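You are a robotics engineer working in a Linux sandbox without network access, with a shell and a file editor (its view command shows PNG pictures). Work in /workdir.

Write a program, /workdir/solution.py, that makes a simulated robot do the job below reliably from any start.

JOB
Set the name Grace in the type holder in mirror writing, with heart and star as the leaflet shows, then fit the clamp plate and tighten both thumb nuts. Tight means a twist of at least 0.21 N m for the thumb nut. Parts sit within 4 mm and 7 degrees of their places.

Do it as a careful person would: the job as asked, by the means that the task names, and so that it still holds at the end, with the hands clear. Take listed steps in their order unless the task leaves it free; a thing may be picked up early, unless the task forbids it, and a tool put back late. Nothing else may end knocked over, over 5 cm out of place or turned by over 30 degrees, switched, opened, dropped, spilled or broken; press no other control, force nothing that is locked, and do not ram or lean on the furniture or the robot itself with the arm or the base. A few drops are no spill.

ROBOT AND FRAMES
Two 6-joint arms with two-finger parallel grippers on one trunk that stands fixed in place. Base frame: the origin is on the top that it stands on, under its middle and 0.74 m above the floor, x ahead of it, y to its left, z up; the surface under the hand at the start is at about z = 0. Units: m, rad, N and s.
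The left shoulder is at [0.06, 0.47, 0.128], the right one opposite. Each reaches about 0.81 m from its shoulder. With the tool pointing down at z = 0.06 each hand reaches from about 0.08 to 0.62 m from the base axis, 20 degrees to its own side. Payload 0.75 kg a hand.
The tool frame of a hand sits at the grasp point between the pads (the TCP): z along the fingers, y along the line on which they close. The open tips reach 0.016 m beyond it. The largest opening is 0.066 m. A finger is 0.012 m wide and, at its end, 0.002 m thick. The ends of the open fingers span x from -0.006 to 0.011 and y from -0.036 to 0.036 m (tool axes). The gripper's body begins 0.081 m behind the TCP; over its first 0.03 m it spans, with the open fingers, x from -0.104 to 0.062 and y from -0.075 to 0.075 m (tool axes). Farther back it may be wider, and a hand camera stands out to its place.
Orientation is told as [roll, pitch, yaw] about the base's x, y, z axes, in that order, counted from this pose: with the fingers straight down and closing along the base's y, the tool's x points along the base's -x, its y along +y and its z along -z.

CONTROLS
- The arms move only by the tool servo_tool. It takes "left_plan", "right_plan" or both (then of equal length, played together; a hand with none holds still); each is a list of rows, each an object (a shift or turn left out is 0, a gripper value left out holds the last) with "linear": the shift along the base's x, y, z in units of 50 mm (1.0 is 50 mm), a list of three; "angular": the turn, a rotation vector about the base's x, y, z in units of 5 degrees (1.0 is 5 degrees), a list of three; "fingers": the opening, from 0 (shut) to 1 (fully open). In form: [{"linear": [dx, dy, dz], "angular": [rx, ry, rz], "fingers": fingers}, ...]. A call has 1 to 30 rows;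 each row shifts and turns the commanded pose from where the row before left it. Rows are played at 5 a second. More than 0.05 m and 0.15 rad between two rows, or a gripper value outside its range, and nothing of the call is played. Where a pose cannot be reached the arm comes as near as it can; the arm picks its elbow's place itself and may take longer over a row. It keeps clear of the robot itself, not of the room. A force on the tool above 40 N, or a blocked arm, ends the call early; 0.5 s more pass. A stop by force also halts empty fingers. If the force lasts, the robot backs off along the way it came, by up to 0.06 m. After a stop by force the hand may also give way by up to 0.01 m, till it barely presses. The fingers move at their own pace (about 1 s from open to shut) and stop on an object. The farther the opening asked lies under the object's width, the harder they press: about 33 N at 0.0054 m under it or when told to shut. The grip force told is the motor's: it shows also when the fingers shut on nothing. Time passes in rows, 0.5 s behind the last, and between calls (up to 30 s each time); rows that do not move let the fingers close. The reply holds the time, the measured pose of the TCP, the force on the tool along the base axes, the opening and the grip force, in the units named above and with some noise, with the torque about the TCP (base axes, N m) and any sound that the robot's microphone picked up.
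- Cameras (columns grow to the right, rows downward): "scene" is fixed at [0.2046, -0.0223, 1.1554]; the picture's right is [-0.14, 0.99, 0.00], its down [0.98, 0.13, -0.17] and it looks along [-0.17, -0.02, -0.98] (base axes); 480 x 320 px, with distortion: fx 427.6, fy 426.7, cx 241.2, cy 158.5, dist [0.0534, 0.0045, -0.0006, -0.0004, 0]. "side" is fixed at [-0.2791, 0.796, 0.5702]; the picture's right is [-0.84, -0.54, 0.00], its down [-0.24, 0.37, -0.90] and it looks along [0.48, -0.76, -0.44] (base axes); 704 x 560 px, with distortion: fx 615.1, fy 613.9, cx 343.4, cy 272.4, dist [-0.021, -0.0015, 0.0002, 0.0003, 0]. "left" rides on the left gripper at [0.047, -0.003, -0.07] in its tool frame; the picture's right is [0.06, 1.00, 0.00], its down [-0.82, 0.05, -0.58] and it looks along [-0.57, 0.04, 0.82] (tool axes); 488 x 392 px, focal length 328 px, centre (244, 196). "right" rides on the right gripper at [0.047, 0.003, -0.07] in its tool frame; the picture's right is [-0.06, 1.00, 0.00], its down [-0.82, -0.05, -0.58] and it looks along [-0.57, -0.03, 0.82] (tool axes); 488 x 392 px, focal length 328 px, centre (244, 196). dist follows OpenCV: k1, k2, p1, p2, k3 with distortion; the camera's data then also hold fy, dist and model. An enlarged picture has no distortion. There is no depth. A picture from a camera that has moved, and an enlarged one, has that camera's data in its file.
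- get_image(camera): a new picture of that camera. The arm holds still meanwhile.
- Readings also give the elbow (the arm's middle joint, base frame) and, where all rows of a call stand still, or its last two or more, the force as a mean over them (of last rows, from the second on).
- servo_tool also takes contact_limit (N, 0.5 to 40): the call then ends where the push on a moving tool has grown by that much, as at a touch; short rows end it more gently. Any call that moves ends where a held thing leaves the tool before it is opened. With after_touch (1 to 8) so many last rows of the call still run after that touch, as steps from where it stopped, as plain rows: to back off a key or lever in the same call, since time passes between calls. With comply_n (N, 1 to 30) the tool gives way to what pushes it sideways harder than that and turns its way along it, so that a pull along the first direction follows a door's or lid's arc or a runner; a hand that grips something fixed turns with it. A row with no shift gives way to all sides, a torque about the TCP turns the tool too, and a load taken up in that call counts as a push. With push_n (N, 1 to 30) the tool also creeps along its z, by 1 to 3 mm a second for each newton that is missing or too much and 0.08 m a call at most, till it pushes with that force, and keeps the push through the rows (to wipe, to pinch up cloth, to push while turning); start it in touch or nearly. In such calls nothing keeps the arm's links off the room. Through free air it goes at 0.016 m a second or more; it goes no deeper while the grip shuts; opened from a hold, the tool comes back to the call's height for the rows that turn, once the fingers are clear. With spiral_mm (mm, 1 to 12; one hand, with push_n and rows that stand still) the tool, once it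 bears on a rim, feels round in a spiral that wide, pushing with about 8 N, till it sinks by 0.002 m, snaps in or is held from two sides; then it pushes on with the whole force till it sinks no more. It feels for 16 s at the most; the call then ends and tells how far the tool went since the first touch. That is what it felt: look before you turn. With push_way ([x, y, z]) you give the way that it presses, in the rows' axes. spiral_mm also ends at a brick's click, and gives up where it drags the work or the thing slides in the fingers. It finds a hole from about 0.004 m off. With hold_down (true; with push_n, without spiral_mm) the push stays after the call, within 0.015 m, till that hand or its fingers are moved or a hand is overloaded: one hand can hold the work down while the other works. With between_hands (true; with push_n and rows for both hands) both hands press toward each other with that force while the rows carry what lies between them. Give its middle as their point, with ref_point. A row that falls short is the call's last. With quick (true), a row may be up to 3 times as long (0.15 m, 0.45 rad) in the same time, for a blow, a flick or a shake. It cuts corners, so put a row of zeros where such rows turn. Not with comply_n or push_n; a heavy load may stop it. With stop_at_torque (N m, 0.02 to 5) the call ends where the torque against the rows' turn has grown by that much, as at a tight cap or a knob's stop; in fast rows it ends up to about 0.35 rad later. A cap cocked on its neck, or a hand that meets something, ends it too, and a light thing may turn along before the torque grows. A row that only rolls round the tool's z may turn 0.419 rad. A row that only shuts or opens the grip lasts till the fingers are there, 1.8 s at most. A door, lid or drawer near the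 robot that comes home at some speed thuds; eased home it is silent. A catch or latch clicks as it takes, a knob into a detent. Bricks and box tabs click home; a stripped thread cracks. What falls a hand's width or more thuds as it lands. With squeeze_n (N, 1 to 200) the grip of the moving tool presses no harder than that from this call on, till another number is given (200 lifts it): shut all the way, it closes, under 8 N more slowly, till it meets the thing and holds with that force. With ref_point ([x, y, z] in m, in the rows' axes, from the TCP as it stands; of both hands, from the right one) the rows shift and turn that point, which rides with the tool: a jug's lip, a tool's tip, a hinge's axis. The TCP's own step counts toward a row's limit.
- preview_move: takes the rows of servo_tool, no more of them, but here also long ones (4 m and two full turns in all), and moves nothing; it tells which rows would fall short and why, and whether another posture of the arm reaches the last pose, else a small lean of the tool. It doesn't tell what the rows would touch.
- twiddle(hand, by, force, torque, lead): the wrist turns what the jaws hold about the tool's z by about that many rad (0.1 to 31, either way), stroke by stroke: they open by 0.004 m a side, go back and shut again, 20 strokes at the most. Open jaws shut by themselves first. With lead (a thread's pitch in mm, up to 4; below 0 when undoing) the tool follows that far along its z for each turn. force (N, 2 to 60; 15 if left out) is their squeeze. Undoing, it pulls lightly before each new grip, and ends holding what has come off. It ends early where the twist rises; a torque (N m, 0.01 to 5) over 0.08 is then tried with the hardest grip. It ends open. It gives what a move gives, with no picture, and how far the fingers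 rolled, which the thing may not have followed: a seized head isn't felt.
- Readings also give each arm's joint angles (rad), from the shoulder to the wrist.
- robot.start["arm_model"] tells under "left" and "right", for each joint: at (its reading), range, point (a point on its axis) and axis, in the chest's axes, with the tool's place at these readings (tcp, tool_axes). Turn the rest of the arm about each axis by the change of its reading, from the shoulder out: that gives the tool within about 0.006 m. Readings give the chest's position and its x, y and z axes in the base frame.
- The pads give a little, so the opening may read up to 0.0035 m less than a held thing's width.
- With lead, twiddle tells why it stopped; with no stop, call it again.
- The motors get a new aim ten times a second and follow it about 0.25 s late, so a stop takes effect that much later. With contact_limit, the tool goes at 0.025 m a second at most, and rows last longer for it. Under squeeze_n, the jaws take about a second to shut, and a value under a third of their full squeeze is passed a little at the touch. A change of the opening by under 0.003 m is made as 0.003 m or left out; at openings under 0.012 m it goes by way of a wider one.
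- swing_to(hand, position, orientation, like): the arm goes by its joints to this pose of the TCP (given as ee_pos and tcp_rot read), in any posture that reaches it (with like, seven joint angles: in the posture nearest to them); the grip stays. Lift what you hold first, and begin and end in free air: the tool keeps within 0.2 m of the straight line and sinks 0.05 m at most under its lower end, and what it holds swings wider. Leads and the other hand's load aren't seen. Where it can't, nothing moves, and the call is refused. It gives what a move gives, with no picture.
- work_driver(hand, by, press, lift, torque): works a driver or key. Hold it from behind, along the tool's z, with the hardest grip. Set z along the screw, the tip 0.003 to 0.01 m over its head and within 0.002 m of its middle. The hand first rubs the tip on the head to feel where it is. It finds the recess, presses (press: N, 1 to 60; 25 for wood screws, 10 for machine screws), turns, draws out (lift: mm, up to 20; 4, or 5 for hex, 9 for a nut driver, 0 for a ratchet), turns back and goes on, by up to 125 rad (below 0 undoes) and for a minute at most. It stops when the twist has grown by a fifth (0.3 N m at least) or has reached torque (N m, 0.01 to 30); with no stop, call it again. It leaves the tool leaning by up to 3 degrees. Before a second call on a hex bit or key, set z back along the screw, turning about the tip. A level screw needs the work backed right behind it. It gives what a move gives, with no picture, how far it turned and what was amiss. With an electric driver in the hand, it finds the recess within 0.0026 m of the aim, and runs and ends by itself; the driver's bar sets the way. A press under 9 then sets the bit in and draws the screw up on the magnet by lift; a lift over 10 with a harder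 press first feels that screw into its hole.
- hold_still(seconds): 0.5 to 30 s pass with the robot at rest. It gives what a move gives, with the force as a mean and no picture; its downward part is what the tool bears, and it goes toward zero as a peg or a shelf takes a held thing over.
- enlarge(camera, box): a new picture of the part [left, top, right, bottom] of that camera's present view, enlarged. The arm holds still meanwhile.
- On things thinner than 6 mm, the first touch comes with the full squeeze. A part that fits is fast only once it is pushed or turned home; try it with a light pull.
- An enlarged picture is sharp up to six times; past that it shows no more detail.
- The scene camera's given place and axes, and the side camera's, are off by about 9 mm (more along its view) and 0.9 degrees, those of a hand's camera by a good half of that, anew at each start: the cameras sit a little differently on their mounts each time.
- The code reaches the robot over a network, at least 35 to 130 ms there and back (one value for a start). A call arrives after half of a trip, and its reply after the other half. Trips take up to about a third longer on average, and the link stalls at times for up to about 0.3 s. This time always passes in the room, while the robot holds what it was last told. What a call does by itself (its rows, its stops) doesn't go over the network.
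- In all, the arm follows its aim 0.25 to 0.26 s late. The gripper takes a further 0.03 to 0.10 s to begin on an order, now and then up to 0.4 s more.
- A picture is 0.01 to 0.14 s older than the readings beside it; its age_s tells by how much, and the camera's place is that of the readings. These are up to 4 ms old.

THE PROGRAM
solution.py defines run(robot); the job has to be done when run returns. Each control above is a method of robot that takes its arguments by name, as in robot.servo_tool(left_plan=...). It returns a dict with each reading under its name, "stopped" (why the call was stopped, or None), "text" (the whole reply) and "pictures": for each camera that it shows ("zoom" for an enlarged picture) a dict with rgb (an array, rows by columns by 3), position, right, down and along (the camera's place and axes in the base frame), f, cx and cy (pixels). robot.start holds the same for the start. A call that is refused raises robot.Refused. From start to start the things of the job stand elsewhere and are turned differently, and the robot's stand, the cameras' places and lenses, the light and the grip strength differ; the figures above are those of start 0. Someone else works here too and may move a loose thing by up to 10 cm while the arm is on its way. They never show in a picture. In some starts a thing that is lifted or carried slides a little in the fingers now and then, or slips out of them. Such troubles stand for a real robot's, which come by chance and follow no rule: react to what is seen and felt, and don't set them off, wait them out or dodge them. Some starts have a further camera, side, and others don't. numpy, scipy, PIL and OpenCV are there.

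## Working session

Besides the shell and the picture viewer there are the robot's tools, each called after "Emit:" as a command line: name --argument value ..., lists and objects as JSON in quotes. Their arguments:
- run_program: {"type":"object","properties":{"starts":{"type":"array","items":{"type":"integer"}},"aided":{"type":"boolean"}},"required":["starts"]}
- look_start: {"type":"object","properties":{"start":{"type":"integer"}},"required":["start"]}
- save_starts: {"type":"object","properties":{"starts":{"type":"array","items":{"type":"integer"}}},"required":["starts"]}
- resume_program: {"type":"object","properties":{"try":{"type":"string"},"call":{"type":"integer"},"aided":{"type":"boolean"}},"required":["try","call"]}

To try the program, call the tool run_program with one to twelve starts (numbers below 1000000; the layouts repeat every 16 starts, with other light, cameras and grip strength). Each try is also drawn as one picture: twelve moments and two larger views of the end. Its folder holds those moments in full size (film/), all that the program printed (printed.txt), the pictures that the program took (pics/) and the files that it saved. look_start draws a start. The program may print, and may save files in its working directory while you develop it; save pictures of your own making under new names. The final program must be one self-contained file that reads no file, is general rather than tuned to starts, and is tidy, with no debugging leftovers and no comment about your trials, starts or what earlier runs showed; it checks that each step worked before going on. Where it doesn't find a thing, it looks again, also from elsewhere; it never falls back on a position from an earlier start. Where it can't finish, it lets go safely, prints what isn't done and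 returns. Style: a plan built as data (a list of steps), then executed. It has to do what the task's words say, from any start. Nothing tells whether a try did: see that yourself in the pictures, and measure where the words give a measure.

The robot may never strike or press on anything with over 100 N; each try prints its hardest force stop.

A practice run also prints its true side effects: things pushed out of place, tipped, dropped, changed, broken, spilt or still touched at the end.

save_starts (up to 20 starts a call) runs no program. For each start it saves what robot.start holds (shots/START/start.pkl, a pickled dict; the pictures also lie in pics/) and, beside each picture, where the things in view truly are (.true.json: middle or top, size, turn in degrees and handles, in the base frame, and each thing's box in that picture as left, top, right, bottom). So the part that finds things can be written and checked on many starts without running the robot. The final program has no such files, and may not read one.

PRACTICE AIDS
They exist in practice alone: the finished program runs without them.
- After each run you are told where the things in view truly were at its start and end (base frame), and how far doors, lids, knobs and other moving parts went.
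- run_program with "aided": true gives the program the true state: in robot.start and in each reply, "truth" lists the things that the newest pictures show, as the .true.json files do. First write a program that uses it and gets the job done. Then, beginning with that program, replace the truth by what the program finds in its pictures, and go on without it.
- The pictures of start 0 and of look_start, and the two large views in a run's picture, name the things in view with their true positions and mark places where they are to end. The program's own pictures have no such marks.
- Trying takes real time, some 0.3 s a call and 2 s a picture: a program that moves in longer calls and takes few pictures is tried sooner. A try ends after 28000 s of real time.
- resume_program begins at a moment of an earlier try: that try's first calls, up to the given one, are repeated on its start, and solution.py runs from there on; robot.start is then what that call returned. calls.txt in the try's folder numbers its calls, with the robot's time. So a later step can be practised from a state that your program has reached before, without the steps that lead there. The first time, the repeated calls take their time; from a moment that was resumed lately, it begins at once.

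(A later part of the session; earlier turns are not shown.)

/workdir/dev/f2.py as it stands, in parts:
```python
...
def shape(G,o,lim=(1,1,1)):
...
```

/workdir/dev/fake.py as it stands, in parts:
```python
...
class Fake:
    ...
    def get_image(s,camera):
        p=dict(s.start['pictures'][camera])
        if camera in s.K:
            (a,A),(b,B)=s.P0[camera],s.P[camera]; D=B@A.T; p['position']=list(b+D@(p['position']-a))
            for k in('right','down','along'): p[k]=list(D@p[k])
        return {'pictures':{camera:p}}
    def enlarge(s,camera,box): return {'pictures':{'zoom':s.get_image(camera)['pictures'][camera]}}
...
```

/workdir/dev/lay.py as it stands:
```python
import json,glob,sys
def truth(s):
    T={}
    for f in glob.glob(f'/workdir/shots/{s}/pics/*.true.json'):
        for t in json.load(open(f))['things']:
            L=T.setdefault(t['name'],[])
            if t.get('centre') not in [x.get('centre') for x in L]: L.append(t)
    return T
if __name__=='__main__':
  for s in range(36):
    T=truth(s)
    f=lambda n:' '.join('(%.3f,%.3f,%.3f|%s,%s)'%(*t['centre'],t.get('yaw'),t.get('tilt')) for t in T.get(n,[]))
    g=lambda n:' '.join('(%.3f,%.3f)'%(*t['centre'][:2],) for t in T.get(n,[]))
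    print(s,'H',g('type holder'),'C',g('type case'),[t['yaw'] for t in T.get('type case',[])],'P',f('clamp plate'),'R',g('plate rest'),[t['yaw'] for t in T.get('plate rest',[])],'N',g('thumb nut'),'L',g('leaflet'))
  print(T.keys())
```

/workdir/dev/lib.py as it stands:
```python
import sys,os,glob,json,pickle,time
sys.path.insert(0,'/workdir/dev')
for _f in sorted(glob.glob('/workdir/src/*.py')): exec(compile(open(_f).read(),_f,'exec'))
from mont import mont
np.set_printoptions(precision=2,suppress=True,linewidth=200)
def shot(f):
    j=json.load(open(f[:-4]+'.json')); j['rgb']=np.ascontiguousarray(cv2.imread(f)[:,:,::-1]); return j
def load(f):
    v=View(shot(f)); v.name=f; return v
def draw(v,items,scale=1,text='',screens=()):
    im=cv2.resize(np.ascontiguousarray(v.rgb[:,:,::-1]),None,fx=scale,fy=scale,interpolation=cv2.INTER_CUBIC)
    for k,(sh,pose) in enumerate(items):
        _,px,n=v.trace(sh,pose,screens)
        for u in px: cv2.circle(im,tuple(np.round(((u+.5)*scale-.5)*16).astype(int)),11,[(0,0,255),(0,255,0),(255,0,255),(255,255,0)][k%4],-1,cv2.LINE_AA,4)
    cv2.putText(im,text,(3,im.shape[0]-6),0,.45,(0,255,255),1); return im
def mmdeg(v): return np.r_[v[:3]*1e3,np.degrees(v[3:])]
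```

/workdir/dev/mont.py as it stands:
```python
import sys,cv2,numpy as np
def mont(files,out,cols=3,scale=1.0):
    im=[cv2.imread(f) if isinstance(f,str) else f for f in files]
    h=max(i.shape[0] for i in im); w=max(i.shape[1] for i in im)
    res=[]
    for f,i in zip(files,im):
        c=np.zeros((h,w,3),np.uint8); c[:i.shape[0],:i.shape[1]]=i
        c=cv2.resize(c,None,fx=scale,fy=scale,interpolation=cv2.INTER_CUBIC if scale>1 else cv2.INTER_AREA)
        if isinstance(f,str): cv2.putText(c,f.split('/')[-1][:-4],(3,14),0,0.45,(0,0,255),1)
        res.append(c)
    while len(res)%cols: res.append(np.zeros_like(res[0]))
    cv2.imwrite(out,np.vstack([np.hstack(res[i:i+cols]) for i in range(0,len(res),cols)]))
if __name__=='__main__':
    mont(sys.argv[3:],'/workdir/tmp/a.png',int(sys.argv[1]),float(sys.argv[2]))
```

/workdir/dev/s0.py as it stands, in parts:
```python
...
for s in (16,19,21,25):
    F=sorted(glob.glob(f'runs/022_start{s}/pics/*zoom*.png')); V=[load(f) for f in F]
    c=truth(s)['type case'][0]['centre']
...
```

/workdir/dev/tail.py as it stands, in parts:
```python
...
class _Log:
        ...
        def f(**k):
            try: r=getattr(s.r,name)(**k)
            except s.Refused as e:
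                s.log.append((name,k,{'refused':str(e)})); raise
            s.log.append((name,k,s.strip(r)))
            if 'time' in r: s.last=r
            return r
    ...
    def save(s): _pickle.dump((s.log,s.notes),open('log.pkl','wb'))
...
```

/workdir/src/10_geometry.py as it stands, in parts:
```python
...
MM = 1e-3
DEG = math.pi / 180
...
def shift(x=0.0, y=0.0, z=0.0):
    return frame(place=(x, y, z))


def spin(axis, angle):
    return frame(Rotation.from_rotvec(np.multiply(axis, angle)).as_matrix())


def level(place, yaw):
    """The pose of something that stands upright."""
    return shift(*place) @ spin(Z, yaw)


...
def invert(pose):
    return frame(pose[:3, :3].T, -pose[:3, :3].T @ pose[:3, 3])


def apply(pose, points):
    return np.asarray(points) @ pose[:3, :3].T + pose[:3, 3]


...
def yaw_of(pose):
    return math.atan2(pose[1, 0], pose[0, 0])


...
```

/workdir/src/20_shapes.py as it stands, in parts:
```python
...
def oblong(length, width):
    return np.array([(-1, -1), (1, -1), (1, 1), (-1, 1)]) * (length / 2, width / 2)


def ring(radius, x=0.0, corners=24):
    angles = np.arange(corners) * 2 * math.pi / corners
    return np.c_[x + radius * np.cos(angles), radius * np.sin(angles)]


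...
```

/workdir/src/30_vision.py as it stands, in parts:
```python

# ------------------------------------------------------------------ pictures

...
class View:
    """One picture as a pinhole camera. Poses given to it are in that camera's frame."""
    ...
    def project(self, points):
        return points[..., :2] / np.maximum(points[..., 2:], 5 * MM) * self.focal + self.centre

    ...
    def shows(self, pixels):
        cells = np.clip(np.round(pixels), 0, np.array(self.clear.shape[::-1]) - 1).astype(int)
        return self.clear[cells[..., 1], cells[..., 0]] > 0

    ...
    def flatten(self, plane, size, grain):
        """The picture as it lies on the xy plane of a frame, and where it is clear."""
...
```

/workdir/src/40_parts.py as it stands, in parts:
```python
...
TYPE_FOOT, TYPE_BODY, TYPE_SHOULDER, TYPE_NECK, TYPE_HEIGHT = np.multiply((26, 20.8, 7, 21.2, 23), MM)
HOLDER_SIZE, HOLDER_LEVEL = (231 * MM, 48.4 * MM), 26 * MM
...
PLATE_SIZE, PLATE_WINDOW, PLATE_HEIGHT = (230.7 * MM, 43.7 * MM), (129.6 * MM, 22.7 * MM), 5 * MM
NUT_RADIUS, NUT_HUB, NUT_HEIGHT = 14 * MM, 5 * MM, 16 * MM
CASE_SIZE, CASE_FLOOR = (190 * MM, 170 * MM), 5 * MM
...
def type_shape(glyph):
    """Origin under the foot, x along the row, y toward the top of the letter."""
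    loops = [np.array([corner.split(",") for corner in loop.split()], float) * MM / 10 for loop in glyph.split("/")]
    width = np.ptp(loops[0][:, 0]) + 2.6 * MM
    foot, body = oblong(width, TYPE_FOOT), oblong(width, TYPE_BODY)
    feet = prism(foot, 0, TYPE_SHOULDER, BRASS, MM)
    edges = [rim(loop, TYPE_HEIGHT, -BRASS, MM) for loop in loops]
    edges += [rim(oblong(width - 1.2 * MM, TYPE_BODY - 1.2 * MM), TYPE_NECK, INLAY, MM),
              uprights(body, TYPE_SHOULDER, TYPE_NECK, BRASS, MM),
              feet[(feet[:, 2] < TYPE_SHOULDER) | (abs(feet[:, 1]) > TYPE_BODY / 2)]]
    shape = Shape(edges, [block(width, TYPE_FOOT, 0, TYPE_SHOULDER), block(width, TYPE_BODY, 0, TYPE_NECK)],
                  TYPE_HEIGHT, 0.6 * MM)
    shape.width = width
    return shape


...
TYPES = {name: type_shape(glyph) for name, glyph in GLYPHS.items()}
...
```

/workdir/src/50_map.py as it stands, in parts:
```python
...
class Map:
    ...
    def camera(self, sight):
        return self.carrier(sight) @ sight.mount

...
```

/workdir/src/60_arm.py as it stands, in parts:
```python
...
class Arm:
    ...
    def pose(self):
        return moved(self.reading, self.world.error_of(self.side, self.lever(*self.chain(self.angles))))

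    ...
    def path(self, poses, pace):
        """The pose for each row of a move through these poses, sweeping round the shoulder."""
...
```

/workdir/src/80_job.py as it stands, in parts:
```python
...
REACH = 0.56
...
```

View /workdir/tmp/a.png

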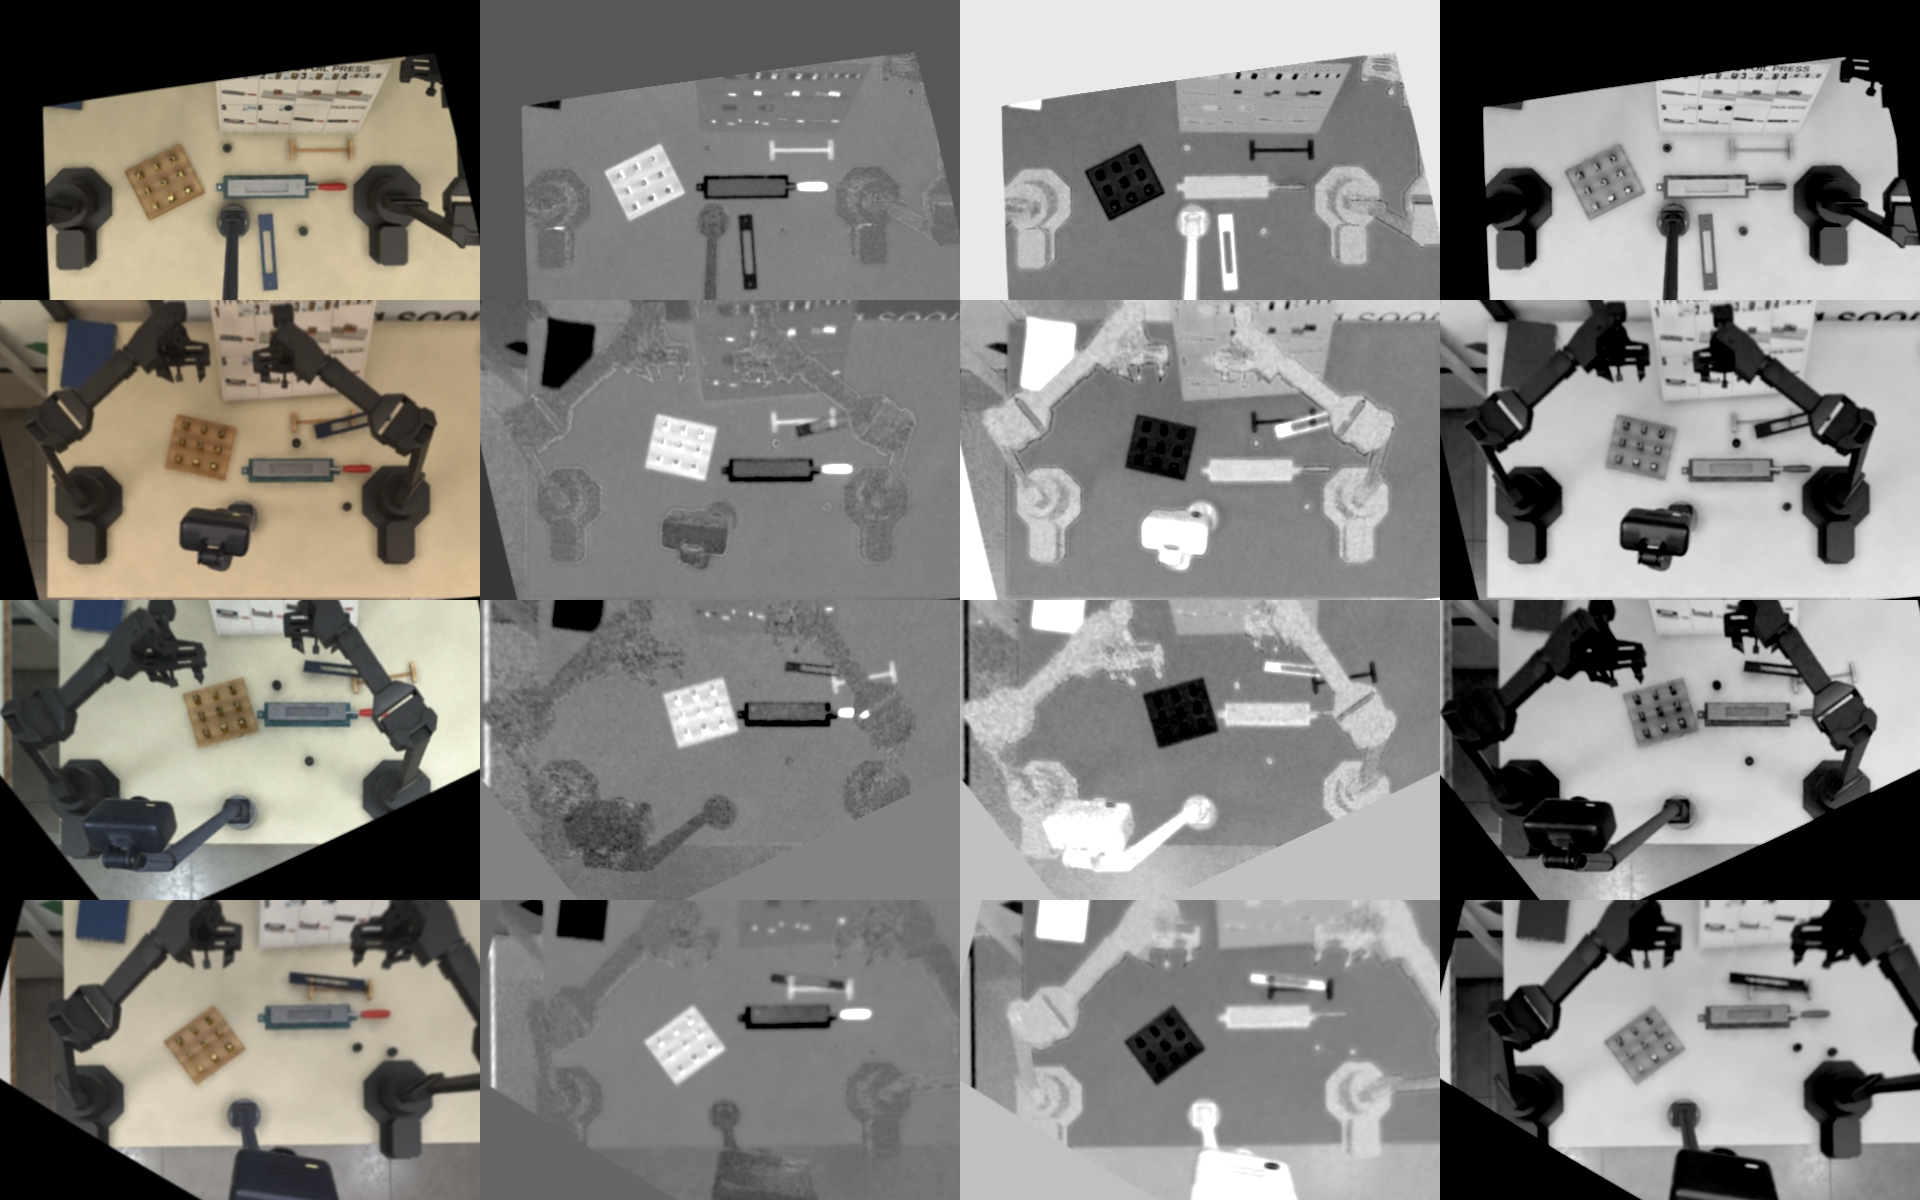

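```bash
cd /workdir && cat > dev/s2.py <<'E'
from lib import *
from lay import truth
ims=[]
for s in (16,19,21,25):
    F=sorted(glob.glob(f'runs/022_start{s}/pics/*zoom*.png')); V=[load(f) for f in F]
    size=(900,1400); acc=np.zeros((1400,900,3),np.float32); ok=np.zeros((1400,900),bool); t0=time.time()
    for v in V:
        im,cl=v.flatten(invert(v.told)@shift(.2,0,.02),size,1e-3); acc[cl]=im[cl]; ok|=cl
    g=acc.sum(2); m=ok&(g>np.percentile(g[ok],50)); t=np.median(acc[m],0); print(s,t,time.time()-t0)
    n=np.log((acc+8)/(t+8)); f=np.dstack([n[...,0]-n[...,1],n[...,2]-n[...,1],n.mean(2)])
    T=truth(s); T.setdefault('type holder',[dict(centre=(.1,-.1625,0))])
    np.save(f'tmp/ortho{s}.npy',acc)
    sub=f[ok][::40]; im=np.zeros((480,960,3),np.uint8)+255; col=acc[ok][::40]
    for (a,b,l),c in zip(sub,col):
        c=tuple(int(x) for x in c[::-1]); cv2.circle(im,(int(160+a*200),int(240-b*300)),1,c,-1); cv2.circle(im,(int(720+b*300),int(60-l*200)),1,c,-1)
    for k in np.arange(-.6,1.3,.2): cv2.putText(im,'%.1f'%k,(int(150+k*200),470),0,.35,(0,0,0)); cv2.putText(im,'%.1f'%k,(0,int(244-k*300)),0,.35,(0,0,0)); cv2.putText(im,'%.1f'%k,(int(710+k*300),470),0,.35,(0,0,0))
    for k in np.arange(-2,.3,.2): cv2.putText(im,'%.1f'%k,(490,int(64-k*200)),0,.35,(0,0,0))
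    ims.append(im)
mont(ims,'tmp/a.png',2,1)
E
python3 dev/s2.py
```

```text
16 [219.26 203.09 177.07] 0.6551270484924316
19 [152.61 151.4  135.53] 0.6619982719421387
21 [186.76 178.04 149.05] 0.639462947845459
25 [174.91 161.3  133.87] 0.6024677753448486
```

View /workdir/tmp/a.png

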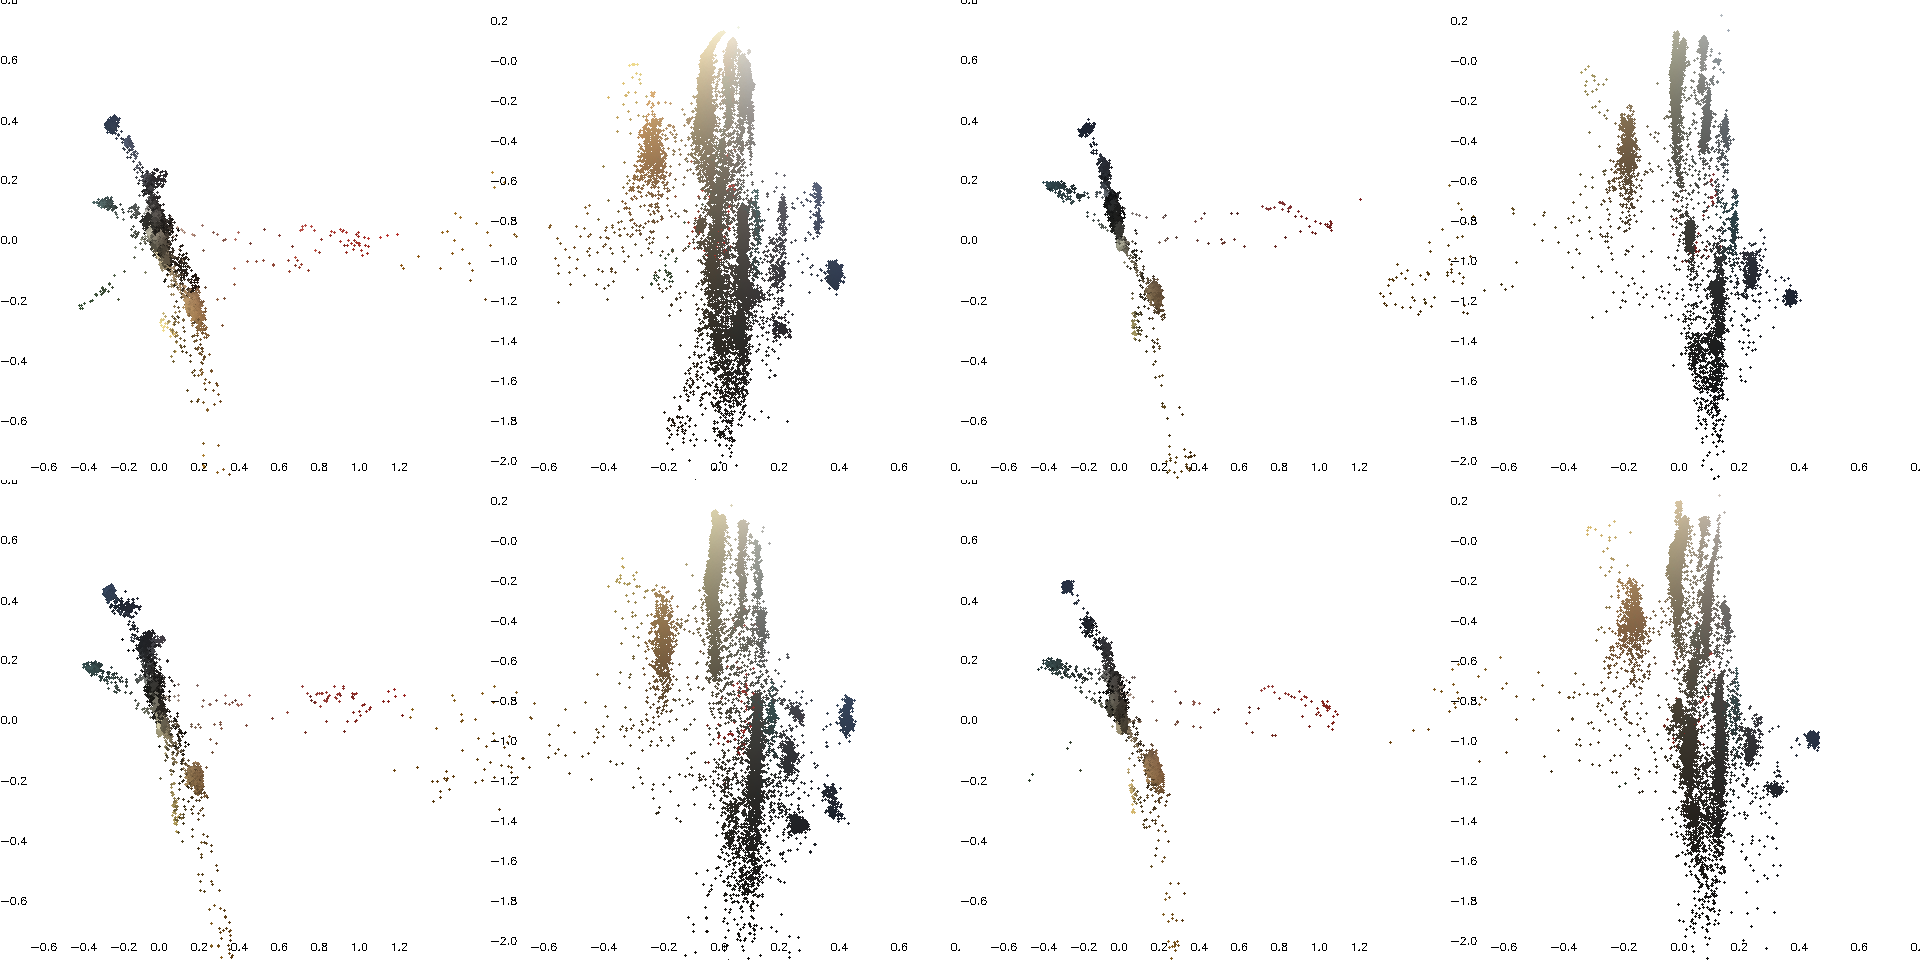

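```bash
cd /workdir && cut -c1-900 runs/020_start14/printed.txt | tail -22; echo ------; cut -c1-400 runs/021_start14/printed.txt | tail -32; ls runs/021_start14; python3 - <<'E'
import pickle
L,N=pickle.load(open('/workdir/runs/020_start14/log.pkl','rb'))
for l in L:
    if l[0]=='twiddle': print(l[1],[k for k in l[2]],l[2]['stopped'],'|',l[2]['text'][:300].replace('\n',' / '), '...', l[2]['text'][-300:].replace('\n',' / '))
E
```

```text
start 33.0 [0.2984, -0.2968, 0.06] [0.012, -0.045, 1.569] [0.4, -0.3, -1.6] [0.06, -0.02, -0.03] 0.0265 | : [[1.0, 0.0, 0.0], [0.0, 1.0, 0.0], [0.0, 0.0, 1.0]]
    [([0.3, -0.298, 0.048], -10.0, 1), ([0.3, -0.263, 0.024], -90.0, 0)]
down 34.2 [0.2987, -0.2965, 0.06] [0.011, -0.047, 1.571] [-1.0, 0.6, 2.0] [-0.07, 0.13, 0.02] 0.0265 | : [[1.0, 0.0, 0.0], [0.0, 1.0, 0.0], [0.0, 0.0, 1.0]]
    [([0.301, -0.298, 0.048], -10.0, 1), ([0.3, -0.263, 0.024], -90.0, 0)]
down 35.4 [0.2987, -0.2965, 0.0587] [0.007, -0.049, 1.57] [-2.0, -0.6, 2.7] [-0.08, 0.21, -0.02] 0.0265 | : [[1.0, 0.0, 0.0], [0.0, 1.0, 0.0], [0.0, 0.0, 1.0]]
    [([0.301, -0.297, 0.047], -10.0, 1), ([0.3, -0.262, 0.024], -90.0, 0)]
twiddle 54.9 [0.2978, -0.2961, 0.0569] [-0.007, 0.044, -1.56] [-1.8, -0.6, -0.2] [-0.06, 0.09, -0.02] 0.0416 | fingers rolled: 6.283; strokes: 3
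    [([0.3, -0.298, 0.044], -13.0, 0), ([0.3, -0.263, 0.024], -90.0, 0)]
twiddle 83.1 [0.2969, -0.297, 0.0545] [-0.003, 0.038, -1.539] [-2.6, -2.5, -0.8] [0.08, -0.13, 0.01] 0.0416 | fingers rolled: 6.283; strokes: 3
    [([0.299, -0.298, 0.043], -12.0, 0), ([0.3, -0.263, 0.024], -90.0, 0)]
twiddle 134.0 [0.2972, -0.2956, 0.0534] [0.002, 0.044, -1.485] [-2.3, -0.1, -1.1] [0.06, -0.03, 0.01] 0.0416 | fingers rolled: 12.566; strokes: 5
    [([0.299, -0.298, 0.041], -10.0, 0), ([0.3, -0.263, 0.024], -90.0, 0)]
twiddle 185.0 [0.297, -0.2955, 0.0494] [0.012, 0.039, -1.447] [-0.5, -1.0, 0.0] [-0.04, 0.07, -0.03] 0.0418 | fingers rolled: 12.566; strokes: 5
    [([0.299, -0.298, 0.039], -1.0, 0), ([0.3, -0.263, 0.024], -90.0, 0)]
twiddle 226.8 [0.2933, -0.2792, 0.0527] [0.023, 0.055, -1.363] [-0.7, 0.1, 0.4] [0.01, -0.08, 0.04] 0.0416 | fingers rolled: 3.63; strokes: 5; stopped: it turns too hard, or the strokes slip, at about 0.22 N m
    [([0.301, -0.298, 0.039], -7.0, 0), ([0.301, -0.263, 0.024], -90.0, 0)]
twiddle 230.7 [0.2934, -0.279, 0.0528] [0.024, 0.057, -1.363] [-0.6, 1.2, 0.0] [0.0, -0.05, 0.02] 0.0 | fingers rolled: 0.0; strokes: 0; stopped: the jaws are shut, and hold nothing
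    [([0.301, -0.298, 0.039], -7.0, 0), ([0.301, -0.263, 0.024], -90.0, 0)]
------
left_joint angles: [0.922, 0.389, 0.0, 1.061, 0.0, 1.709, 0.92]
left_elbow: [0.1621, 0.3361, 0.3831]
right_ee_pos: [0.2971, -0.2953, 0.0518]
right_tcp_rot: [0.025, 0.049, -0.33]
right_ft_force: [-3.4, -1.2, -0.7]
right_mean force: [-3.67, -1.89, -0.46]
right_ft_torque: [0.03, -0.12, 0.01]
right_gripper_width: 0.0418
right_gripper_force: 0.1
right_joint angles: [0.599, -0.016, 0.0, 2.222, 0.066, 0.948, 0.89]
right_elbow: [0.1051, -0.4389, 0.4289]
right joints allow a turn about the tool's z of: [2.094, -3.84]
chest position: [-0.0, 0.0, 0.128]
chest axes: [[1.0, 0.0, 0.0], [0.0, 1.0, 0.0], [0.0, 0.0, 1.0]]
shut [ 296.9 -296.4   51.6] -19.0 -0.01 0.026 33.0 [-1.0] 
-3 [ 296.9 -296.4   51.6] -20.7 0.24 0.026 33.2 [-2.0] 
-6 [ 296.9 -296.3   51.6] -23.4 0.28 0.026 33.0 [-5.0] 
-9 [ 297.  -296.3   51.5] -26.6 0.33 0.026 33.3 [-8.0] 
-12 [ 297.  -296.2   51.5] -29.4 0.32 0.026 32.4 [-10.0] 
-15 [ 297.1 -296.2   51.5] -32.6 0.36 0.0262 32.6 [-14.0] 
-18 [ 297.3 -296.3   51.4] -34.8 0.5 0.0262 32.9 [-14.0] 
-21 [ 297.3 -296.    51.2] -37.5 0.52 0.0265 33.0 [-14.0] 
-24 [ 296.7 -295.6   51.1] -40.9 0.44 0.0267 32.9 [-14.0] 
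-27 [ 296.4 -294.6   50.9] -45.0 0.15 0.0265 32.8 [-14.0] 
-30 [ 296.  -294.1   51. ] -47.8 0.22 0.0262 32.9 [-14.0] 
-33 [ 296.1 -293.5   50.7] -50.9 0.26 0.0258 32.5 [-14.0] 
-36 [ 295.9 -293.    50.5] -53.6 0.32 0.0258 33.0 [-14.0] 
-39 [ 295.8 -292.5   50.6] -56.1 0.4 0.0258 33.4 [-14.0] 
-42 [ 295.4 -291.9   50.7] -59.5 0.26 0.0256 33.6 [-14.0] 
-45 [ 295.3 -291.1   50.6] -62.4 0.28 0.0252 32.7 [-14.0] 
-48 [ 295.8 -290.4   50.3] -66.4 0.01 0.0246 32.5 [-13.0] 
open [ 295.7 -290.2   50.4] -66.7 0.03 0.0464 0.1 [-13.0] 
calls.txt
film
film.png
pics
printed.txt
solution.pyTraceback (most recent call last):
  File "<stdin>", line 2, in <module>
FileNotFoundError: [Errno 2] No such file or directory: '/workdir/runs/020_start14/log.pkl'
```

```bash
cd /workdir && cat > src/70_survey.py <<'E'


# ------------------------------------------------------------------ finding things on the table

CHART, CHART_SIZE = shift(0.2, 0, 24 * MM), (280, 420)
COARSE, FINE = 3 * MM, 0.75 * MM

# How things look from above: each area has its colour, its outline and the outline of what is left out of it.
SKETCHES = {
    "holder": [("red", oblong(70 * MM, 14 * MM) + (195 * MM, 0), None),
               ("teal", oblong(250 * MM, 68 * MM), oblong(*HOLDER_SIZE))],
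    "plate": [("blue", oblong(*PLATE_SIZE), oblong(*PLATE_WINDOW)),
              ("not blue", oblong(120 * MM, 12 * MM), None),
              ("not blue", oblong(250 * MM, 62 * MM), oblong(*PLATE_SIZE))],
    "nut": [("black", ring(12 * MM), None), ("ground", ring(25 * MM), ring(18 * MM))],
    "type": [("not ground", ring(9 * MM), None), ("ground", ring(31 * MM), ring(23 * MM))],
}


def enlargements(robot, camera, pose):
    """Enlarged pictures that together show what the camera, at this pose, sees of the working area."""
    whole = View(robot.get_image(camera=camera)["pictures"][camera])
    size = np.array(whole.clear.shape[::-1])
    count = math.ceil(np.clip(pose[2, 3] / whole.focal / FINE, 3, 5))
    x, y = np.meshgrid(*(np.linspace(-0.47, 0.47, 24) * cells * COARSE for cells in CHART_SIZE))
    pixels = whole.project(apply(invert(pose) @ CHART, np.dstack([x, y, 0 * x]).reshape(-1, 3)))
    for tile in np.unique(pixels[whole.shows(pixels)] * count // size, axis=0):
        corners = np.clip(np.array([tile, tile + 1]) * size / count + [[-2], [2]], 0, size)
        yield View(robot.enlarge(camera=camera, box=corners.round().astype(int).ravel().tolist())["pictures"]["zoom"])


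def paint(size, grain, outer, inner=None):
    """A square mask of the area between two outlines."""
    mask = np.zeros((size, size), np.uint8)
    for outline, value in ((outer, 255), (inner, 0)):
        if outline is not None:
            cv2.fillPoly(mask, [np.round((outline / grain + (size - 1) / 2) * 16).astype(np.int32)], value, shift=4)
    return mask.astype(np.float32) / 255


def face_of(name):
    """A type's top as a small picture: the bright glyph on its dark ground, with a grey margin."""
    outline, *holes = TYPES[name].loops
    ground, glyph = (paint(192, FINE / 6, shape) for shape in (oblong(TYPES[name].width - MM, TYPE_BODY - MM), outline))
    face = 0.45 * (1 - ground) + glyph - sum(paint(192, FINE / 6, hole) for hole in holes)
    return cv2.GaussianBlur(cv2.resize(face, (32, 32), interpolation=cv2.INTER_AREA), (0, 0), 0.7)


class Chart:
    """Pictures taken from one camera pose, laid flat on the table, with a map for each kind of colour."""

    def __init__(self, views, camera):
        self.eye, size = camera[:3, 3], tuple(round(cells * COARSE / FINE) for cells in CHART_SIZE)
        self.image = np.zeros((*size[::-1], 3), np.float32)
        for view in views:
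            image, clear = view.flatten(invert(camera) @ CHART, size, FINE)
            self.image[clear] = image[clear]
        logs = np.log(cv2.resize(self.image, CHART_SIZE, interpolation=cv2.INTER_AREA) + 8)
        colours = np.dstack([logs[..., 0] - logs[..., 1], logs[..., 2] - logs[..., 1], logs.mean(2)])
        self.places = self.place_of(np.dstack(np.meshgrid(*map(np.arange, CHART_SIZE))))
        shown = colours[..., 2] > math.log(9)
        middle = colours[shown & (self.places[..., 0] < 0.35)]
        red, blue, light = np.moveaxis(colours - np.median(middle[middle[:, 2] >= np.median(middle[:, 2])], axis=0), 2, 0)
        kinds = {"table": (abs(red) < 0.06) & (blue > -0.08) & (blue < 0.045) & (light > -0.75),
                 "wood": (red > 0.09) & (red < 0.3) & (blue < -0.08) & (blue > -0.36) & (light > -0.9),
                 "red": (red > 0.45) & (blue > -0.15), "teal": (red < -0.16) & (blue < -0.9 * red),
                 "blue": (blue - red > 0.3) & (blue > 0.2) & (blue > -0.9 * red), "black": light < -0.85}
        kinds["ground"] = kinds["table"] | kinds["wood"]
        kinds.update({"not " + kind: ~mask for kind, mask in kinds.items()})
        self.kinds = {kind: (mask & shown).astype(np.float32) for kind, mask in kinds.items()}

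    @staticmethod
    def place_of(cells):
        flat = (np.asarray(cells) - (np.array(CHART_SIZE) - 1) / 2) * COARSE
        return apply(CHART, np.insert(flat, 2, 0, axis=-1))

    def share(self, kind, outer, inner, yaw=0.0):
        """For each cell, how much of this area round it has this kind of colour."""
        turned = [None if outline is None else outline @ spin(Z, -yaw)[:2, :2] for outline in (outer, inner)]
        mask = paint(2 * math.ceil(abs(turned[0]).max() / COARSE) + 1, COARSE, *turned)
        return cv2.filter2D(self.kinds[kind], -1, mask / mask.sum(), borderType=cv2.BORDER_CONSTANT)

    def matches(self, sketch, yaws, least, most):
        """Cell and yaw of the best matches with a sketch."""
        scores = np.array([np.prod([self.share(*area, yaw) for area in SKETCHES[sketch]], axis=0) for yaw in yaws])
        best = scores.max(0)
        for _ in range(most):
            _, score, _, (column, row) = cv2.minMaxLoc(best)
            if score < least:
                return
            cv2.circle(best, (column, row), 8, 0, -1)
            yield np.array([column, row]), yaws[scores[:, row, column].argmax()]

    def stand(self, cell, yaw, floor, height):
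        """The pose of a thing whose top, at this height over its floor, shows in this cell."""
        ray = self.place_of(cell) - self.eye
        return level(self.eye + ray * (floor + height - self.eye[2]) / ray[2] - height * Z, yaw)

    def floor_at(self, cell):
        column, row = np.round(cell).astype(int)
        return CASE_FLOOR * (self.share("wood", ring(28 * MM), ring(18 * MM))[row, column] > 0.4)

    def holders(self):
        return [self.stand(*match, HOLDER_LEVEL, -10 * MM) for match in self.matches("holder", np.arange(180) * 2 * DEG, 0.2, 1)]

    def plates(self):
        return [self.stand(*match, 8 * MM, PLATE_HEIGHT) for match in self.matches("plate", np.arange(90) * 2 * DEG, 0.35, 1)]

    def nuts(self):
        return [self.stand(cell, 90 * DEG, self.floor_at(cell), NUT_HEIGHT - 3 * MM)
                for cell, _ in self.matches("nut", [0.0], 0.45, 2)]

    def types(self):
        """The pose of each type, told from the others by its glyph."""
        faces, bright, readings = {name: face_of(name) for name in TYPES}, self.image[..., :2].sum(2), []
        for cell, _ in self.matches("type", [0.0], 0.35, 24):
            tries = []
            for yaw in np.arange(72) * 5 * DEG:
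                turn = spin(Z, yaw)[:2, :2]
                corner = (cell + 0.5) * COARSE / FINE - 0.5 - turn @ (31.5, 31.5)
                patch = cv2.warpAffine(bright, np.c_[turn, corner], (64, 64), flags=cv2.WARP_INVERSE_MAP | cv2.INTER_LINEAR)
                for name, face in faces.items():
                    _, score, _, at = cv2.minMaxLoc(cv2.matchTemplate(patch, face, cv2.TM_CCOEFF_NORMED))
                    tries.append((score, name, yaw, cell + turn @ np.subtract(at, 16) * FINE / COARSE))
            readings.append(max(tries, key=lambda entry: entry[0]))
        self.readings = readings
        return {name: self.stand(cell, yaw, self.floor_at(cell), TYPE_HEIGHT)
                for score, name, yaw, cell in sorted(readings, key=lambda entry: entry[0]) if score > 0.7}

    def free_spot(self, shoulders):
        """The place on the bare table with most room that both arms reach well, and that room."""
        bare = cv2.medianBlur(self.kinds["table"].astype(np.uint8), 3)
        room = np.minimum(cv2.distanceTransform(bare, cv2.DIST_L2, 5) * COARSE,
                          np.linalg.norm(self.places[..., :2], axis=2) - 0.1)
        stretch = np.max([np.linalg.norm(self.places - shoulder, axis=2) for shoulder in shoulders], axis=0)
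        merit = np.minimum(room, 65 * MM) - 0.1 * stretch - (stretch > REACH - 10 * MM) - (self.places[..., 0] < 0.1)
        row, column = np.unravel_index(merit.argmax(), merit.shape)
        return self.stand((column, row), -90 * DEG, 0, 0), room[row, column]
E
python3 - <<'E'
p='/workdir/src/40_parts.py'; s=open(p).read()
s=s.replace("    shape.width = width\n","    shape.width, shape.loops = width, loops\n"); open(p,'w').write(s)
E
cat > dev/s3.py <<'E'
# survey on stored mosaics: python3 dev/s3.py RUNGLOB
from lib import *
from lay import truth
NAMES={'star type':'star','heart type':'heart',**{f'letter {c.lower()} type':c for c in 'ABCEGKR'}}
ims=[]
for d in sorted(sum([glob.glob('runs/'+a+'*') for a in sys.argv[1:]],[])):
    s=int(d.split('start')[1])%16
    F=sorted(glob.glob(d+'/pics/*zoom*.png')); n=[int(os.path.basename(f).split('_')[0]) for f in F]
    F=[f for k,f in enumerate(F) if n[k]-n[0]==k]
    if not F: continue
    V=[load(f) for f in F]; t0=time.time(); ch=Chart(V,V[0].told)
    T=truth(s); T.setdefault('type holder',[dict(centre=(.1,-.1625,0),yaw=-90)])
    H,P,N,Ty=ch.holders(),ch.plates(),ch.nuts(),ch.types(); spot,room=ch.free_spot([np.array([.06,y,0]) for y in(.47,-.47)])
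    def err(p,t,dy=0,m=360): return np.r_[(p[:2,3]-t['centre'][:2]-(0,dy))*1e3,(yaw_of(p)/DEG-t['yaw']+m/2)%m-m/2].round().astype(int)
    def sc(k,yaws): 
        b=np.max([np.prod([ch.share(*a,y) for a in SKETCHES[k]],0) for y in yaws],0); o=[]
        for _ in range(4): _,v,_,c=cv2.minMaxLoc(b); o.append(round(v,2)); cv2.circle(b,c,8 if k=='nut' else 30,0,-1)
        return o
    print(d,len(V),'cpu %.1f'%(time.time()-t0),'H',[err(p,T['type holder'][0],.0625) for p in H],sc('holder',np.arange(90)*4*DEG)[:2],'P',[err(p,T['clamp plate'][0],0,180) for p in P],sc('plate',np.arange(90)*2*DEG)[:2],'N',[min((err(p,t)[:2] for t in T['thumb nut']),key=np.linalg.norm) for p in N],sc('nut',[0]),'spot',spot[:2,3],round(room,3))
    E={NAMES[k]:err(Ty[NAMES[k]],T[k][0]) if NAMES[k] in Ty else None for k in NAMES if k in T}; m=np.median([e for e in E.values() if e is not None],0)
    print('   types',m,'odd',{k:e for k,e in E.items() if e is None or abs(e-m).max()>5},'z',{round(p[2,3],3) for p in Ty.values()},' '.join('%s%.2f'%(r[1][:2],r[0]) for r in sorted(ch.readings,key=lambda r:-r[0])[:12]))
    im=cv2.resize(ch.image,None,fx=.4,fy=.4,interpolation=cv2.INTER_AREA)[:,:,::-1].astype(np.uint8).copy()
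    k=cv2.resize(sum(ch.kinds[a][...,None]*np.array(c) for a,c in dict(table=(90,90,90),wood=(0,120,200),red=(0,0,255),teal=(160,255,0),blue=(255,0,0)).items()).clip(0,255).astype(np.uint8),im.shape[1::-1],interpolation=0)
    for p in H+P+N+list(Ty.values())+[spot]:
        u=((p[:2,3]-CHART[:2,3])/FINE*.4+np.array(im.shape[1::-1])/2); cv2.circle(im,tuple(u.astype(int)),5,(0,255,0) if p is not spot else (255,0,255),1); cv2.line(im,tuple(u.astype(int)),tuple((u+p[:2,0]*14).astype(int)),(0,0,255),1)
    ims+=[np.ascontiguousarray(np.rot90(x)[:,::-1]) for x in (im,k)]
mont(ims[:12],'tmp/a.png',3 if len(ims)>8 else 4 if len(ims)>4 else 2,1 if len(ims)<=4 else .72)
E
python3 dev/s3.py 022
```

```text
runs/022_start16 36 cpu 4.7 H [array([-23, -19,   0])] [0.62, 0.05] P [array([-18, -18,   2])] [0.61, 0.28] N [array([-24, -18]), array([-21, -16])] [1.0, 0.92, 0.59, 0.57] spot [0.15 0.05] 0.053
   types [-23. -21.   1.] odd {'R': None} z {np.float64(0.005)} he0.97 st0.95 K0.94 C0.93 G0.93 A0.92 B0.90 E0.88 st0.62 he0.55 R0.54 he0.54
runs/022_start19 36 cpu 4.7 H [array([13, 15,  0])] [0.7, 0.07] P [array([16, 14, -1])] [0.89, 0.28] N [array([14, 15]), array([12, 11])] [0.96, 0.83, 0.75, 0.69] spot [0.17 0.01] 0.062
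   types [12. 21.  1.] odd {} z {np.float64(0.005)} st0.95 K0.93 G0.92 C0.91 A0.89 E0.83 R0.80 B0.71 he0.70 he0.59 he0.58 st0.55
runs/022_start21 36 cpu 4.7 H [array([-13,  17,   0])] [0.69, 0.06] P [array([-10,  14,   0])] [0.87, 0.35] N [array([-15,  14]), array([-11,  18])] [1.0, 0.95, 0.76, 0.74] spot [ 0.24 -0.03] 0.066
   types [-12.  25.   1.] odd {'B': None, 'G': None} z {np.float64(0.005)} he0.96 R0.92 st0.91 K0.91 C0.88 A0.87 E0.77 G0.67 B0.61 he0.53 he0.51 he0.51
runs/022_start25 36 cpu 4.7 H [array([ 9, -4,  0])] [0.69, 0.06] P [array([11, -7,  1])] [0.58, 0.34] N [array([ 6, -6]), array([  9, -10])] [1.0, 0.98, 0.64, 0.62] spot [ 0.15 -0.  ] 0.041
   types [2. 5. 1.] odd {} z {np.float64(0.005)} he0.95 C0.95 A0.94 st0.94 K0.94 G0.94 B0.90 E0.78 R0.78 st0.62 he0.59 he0.50
```

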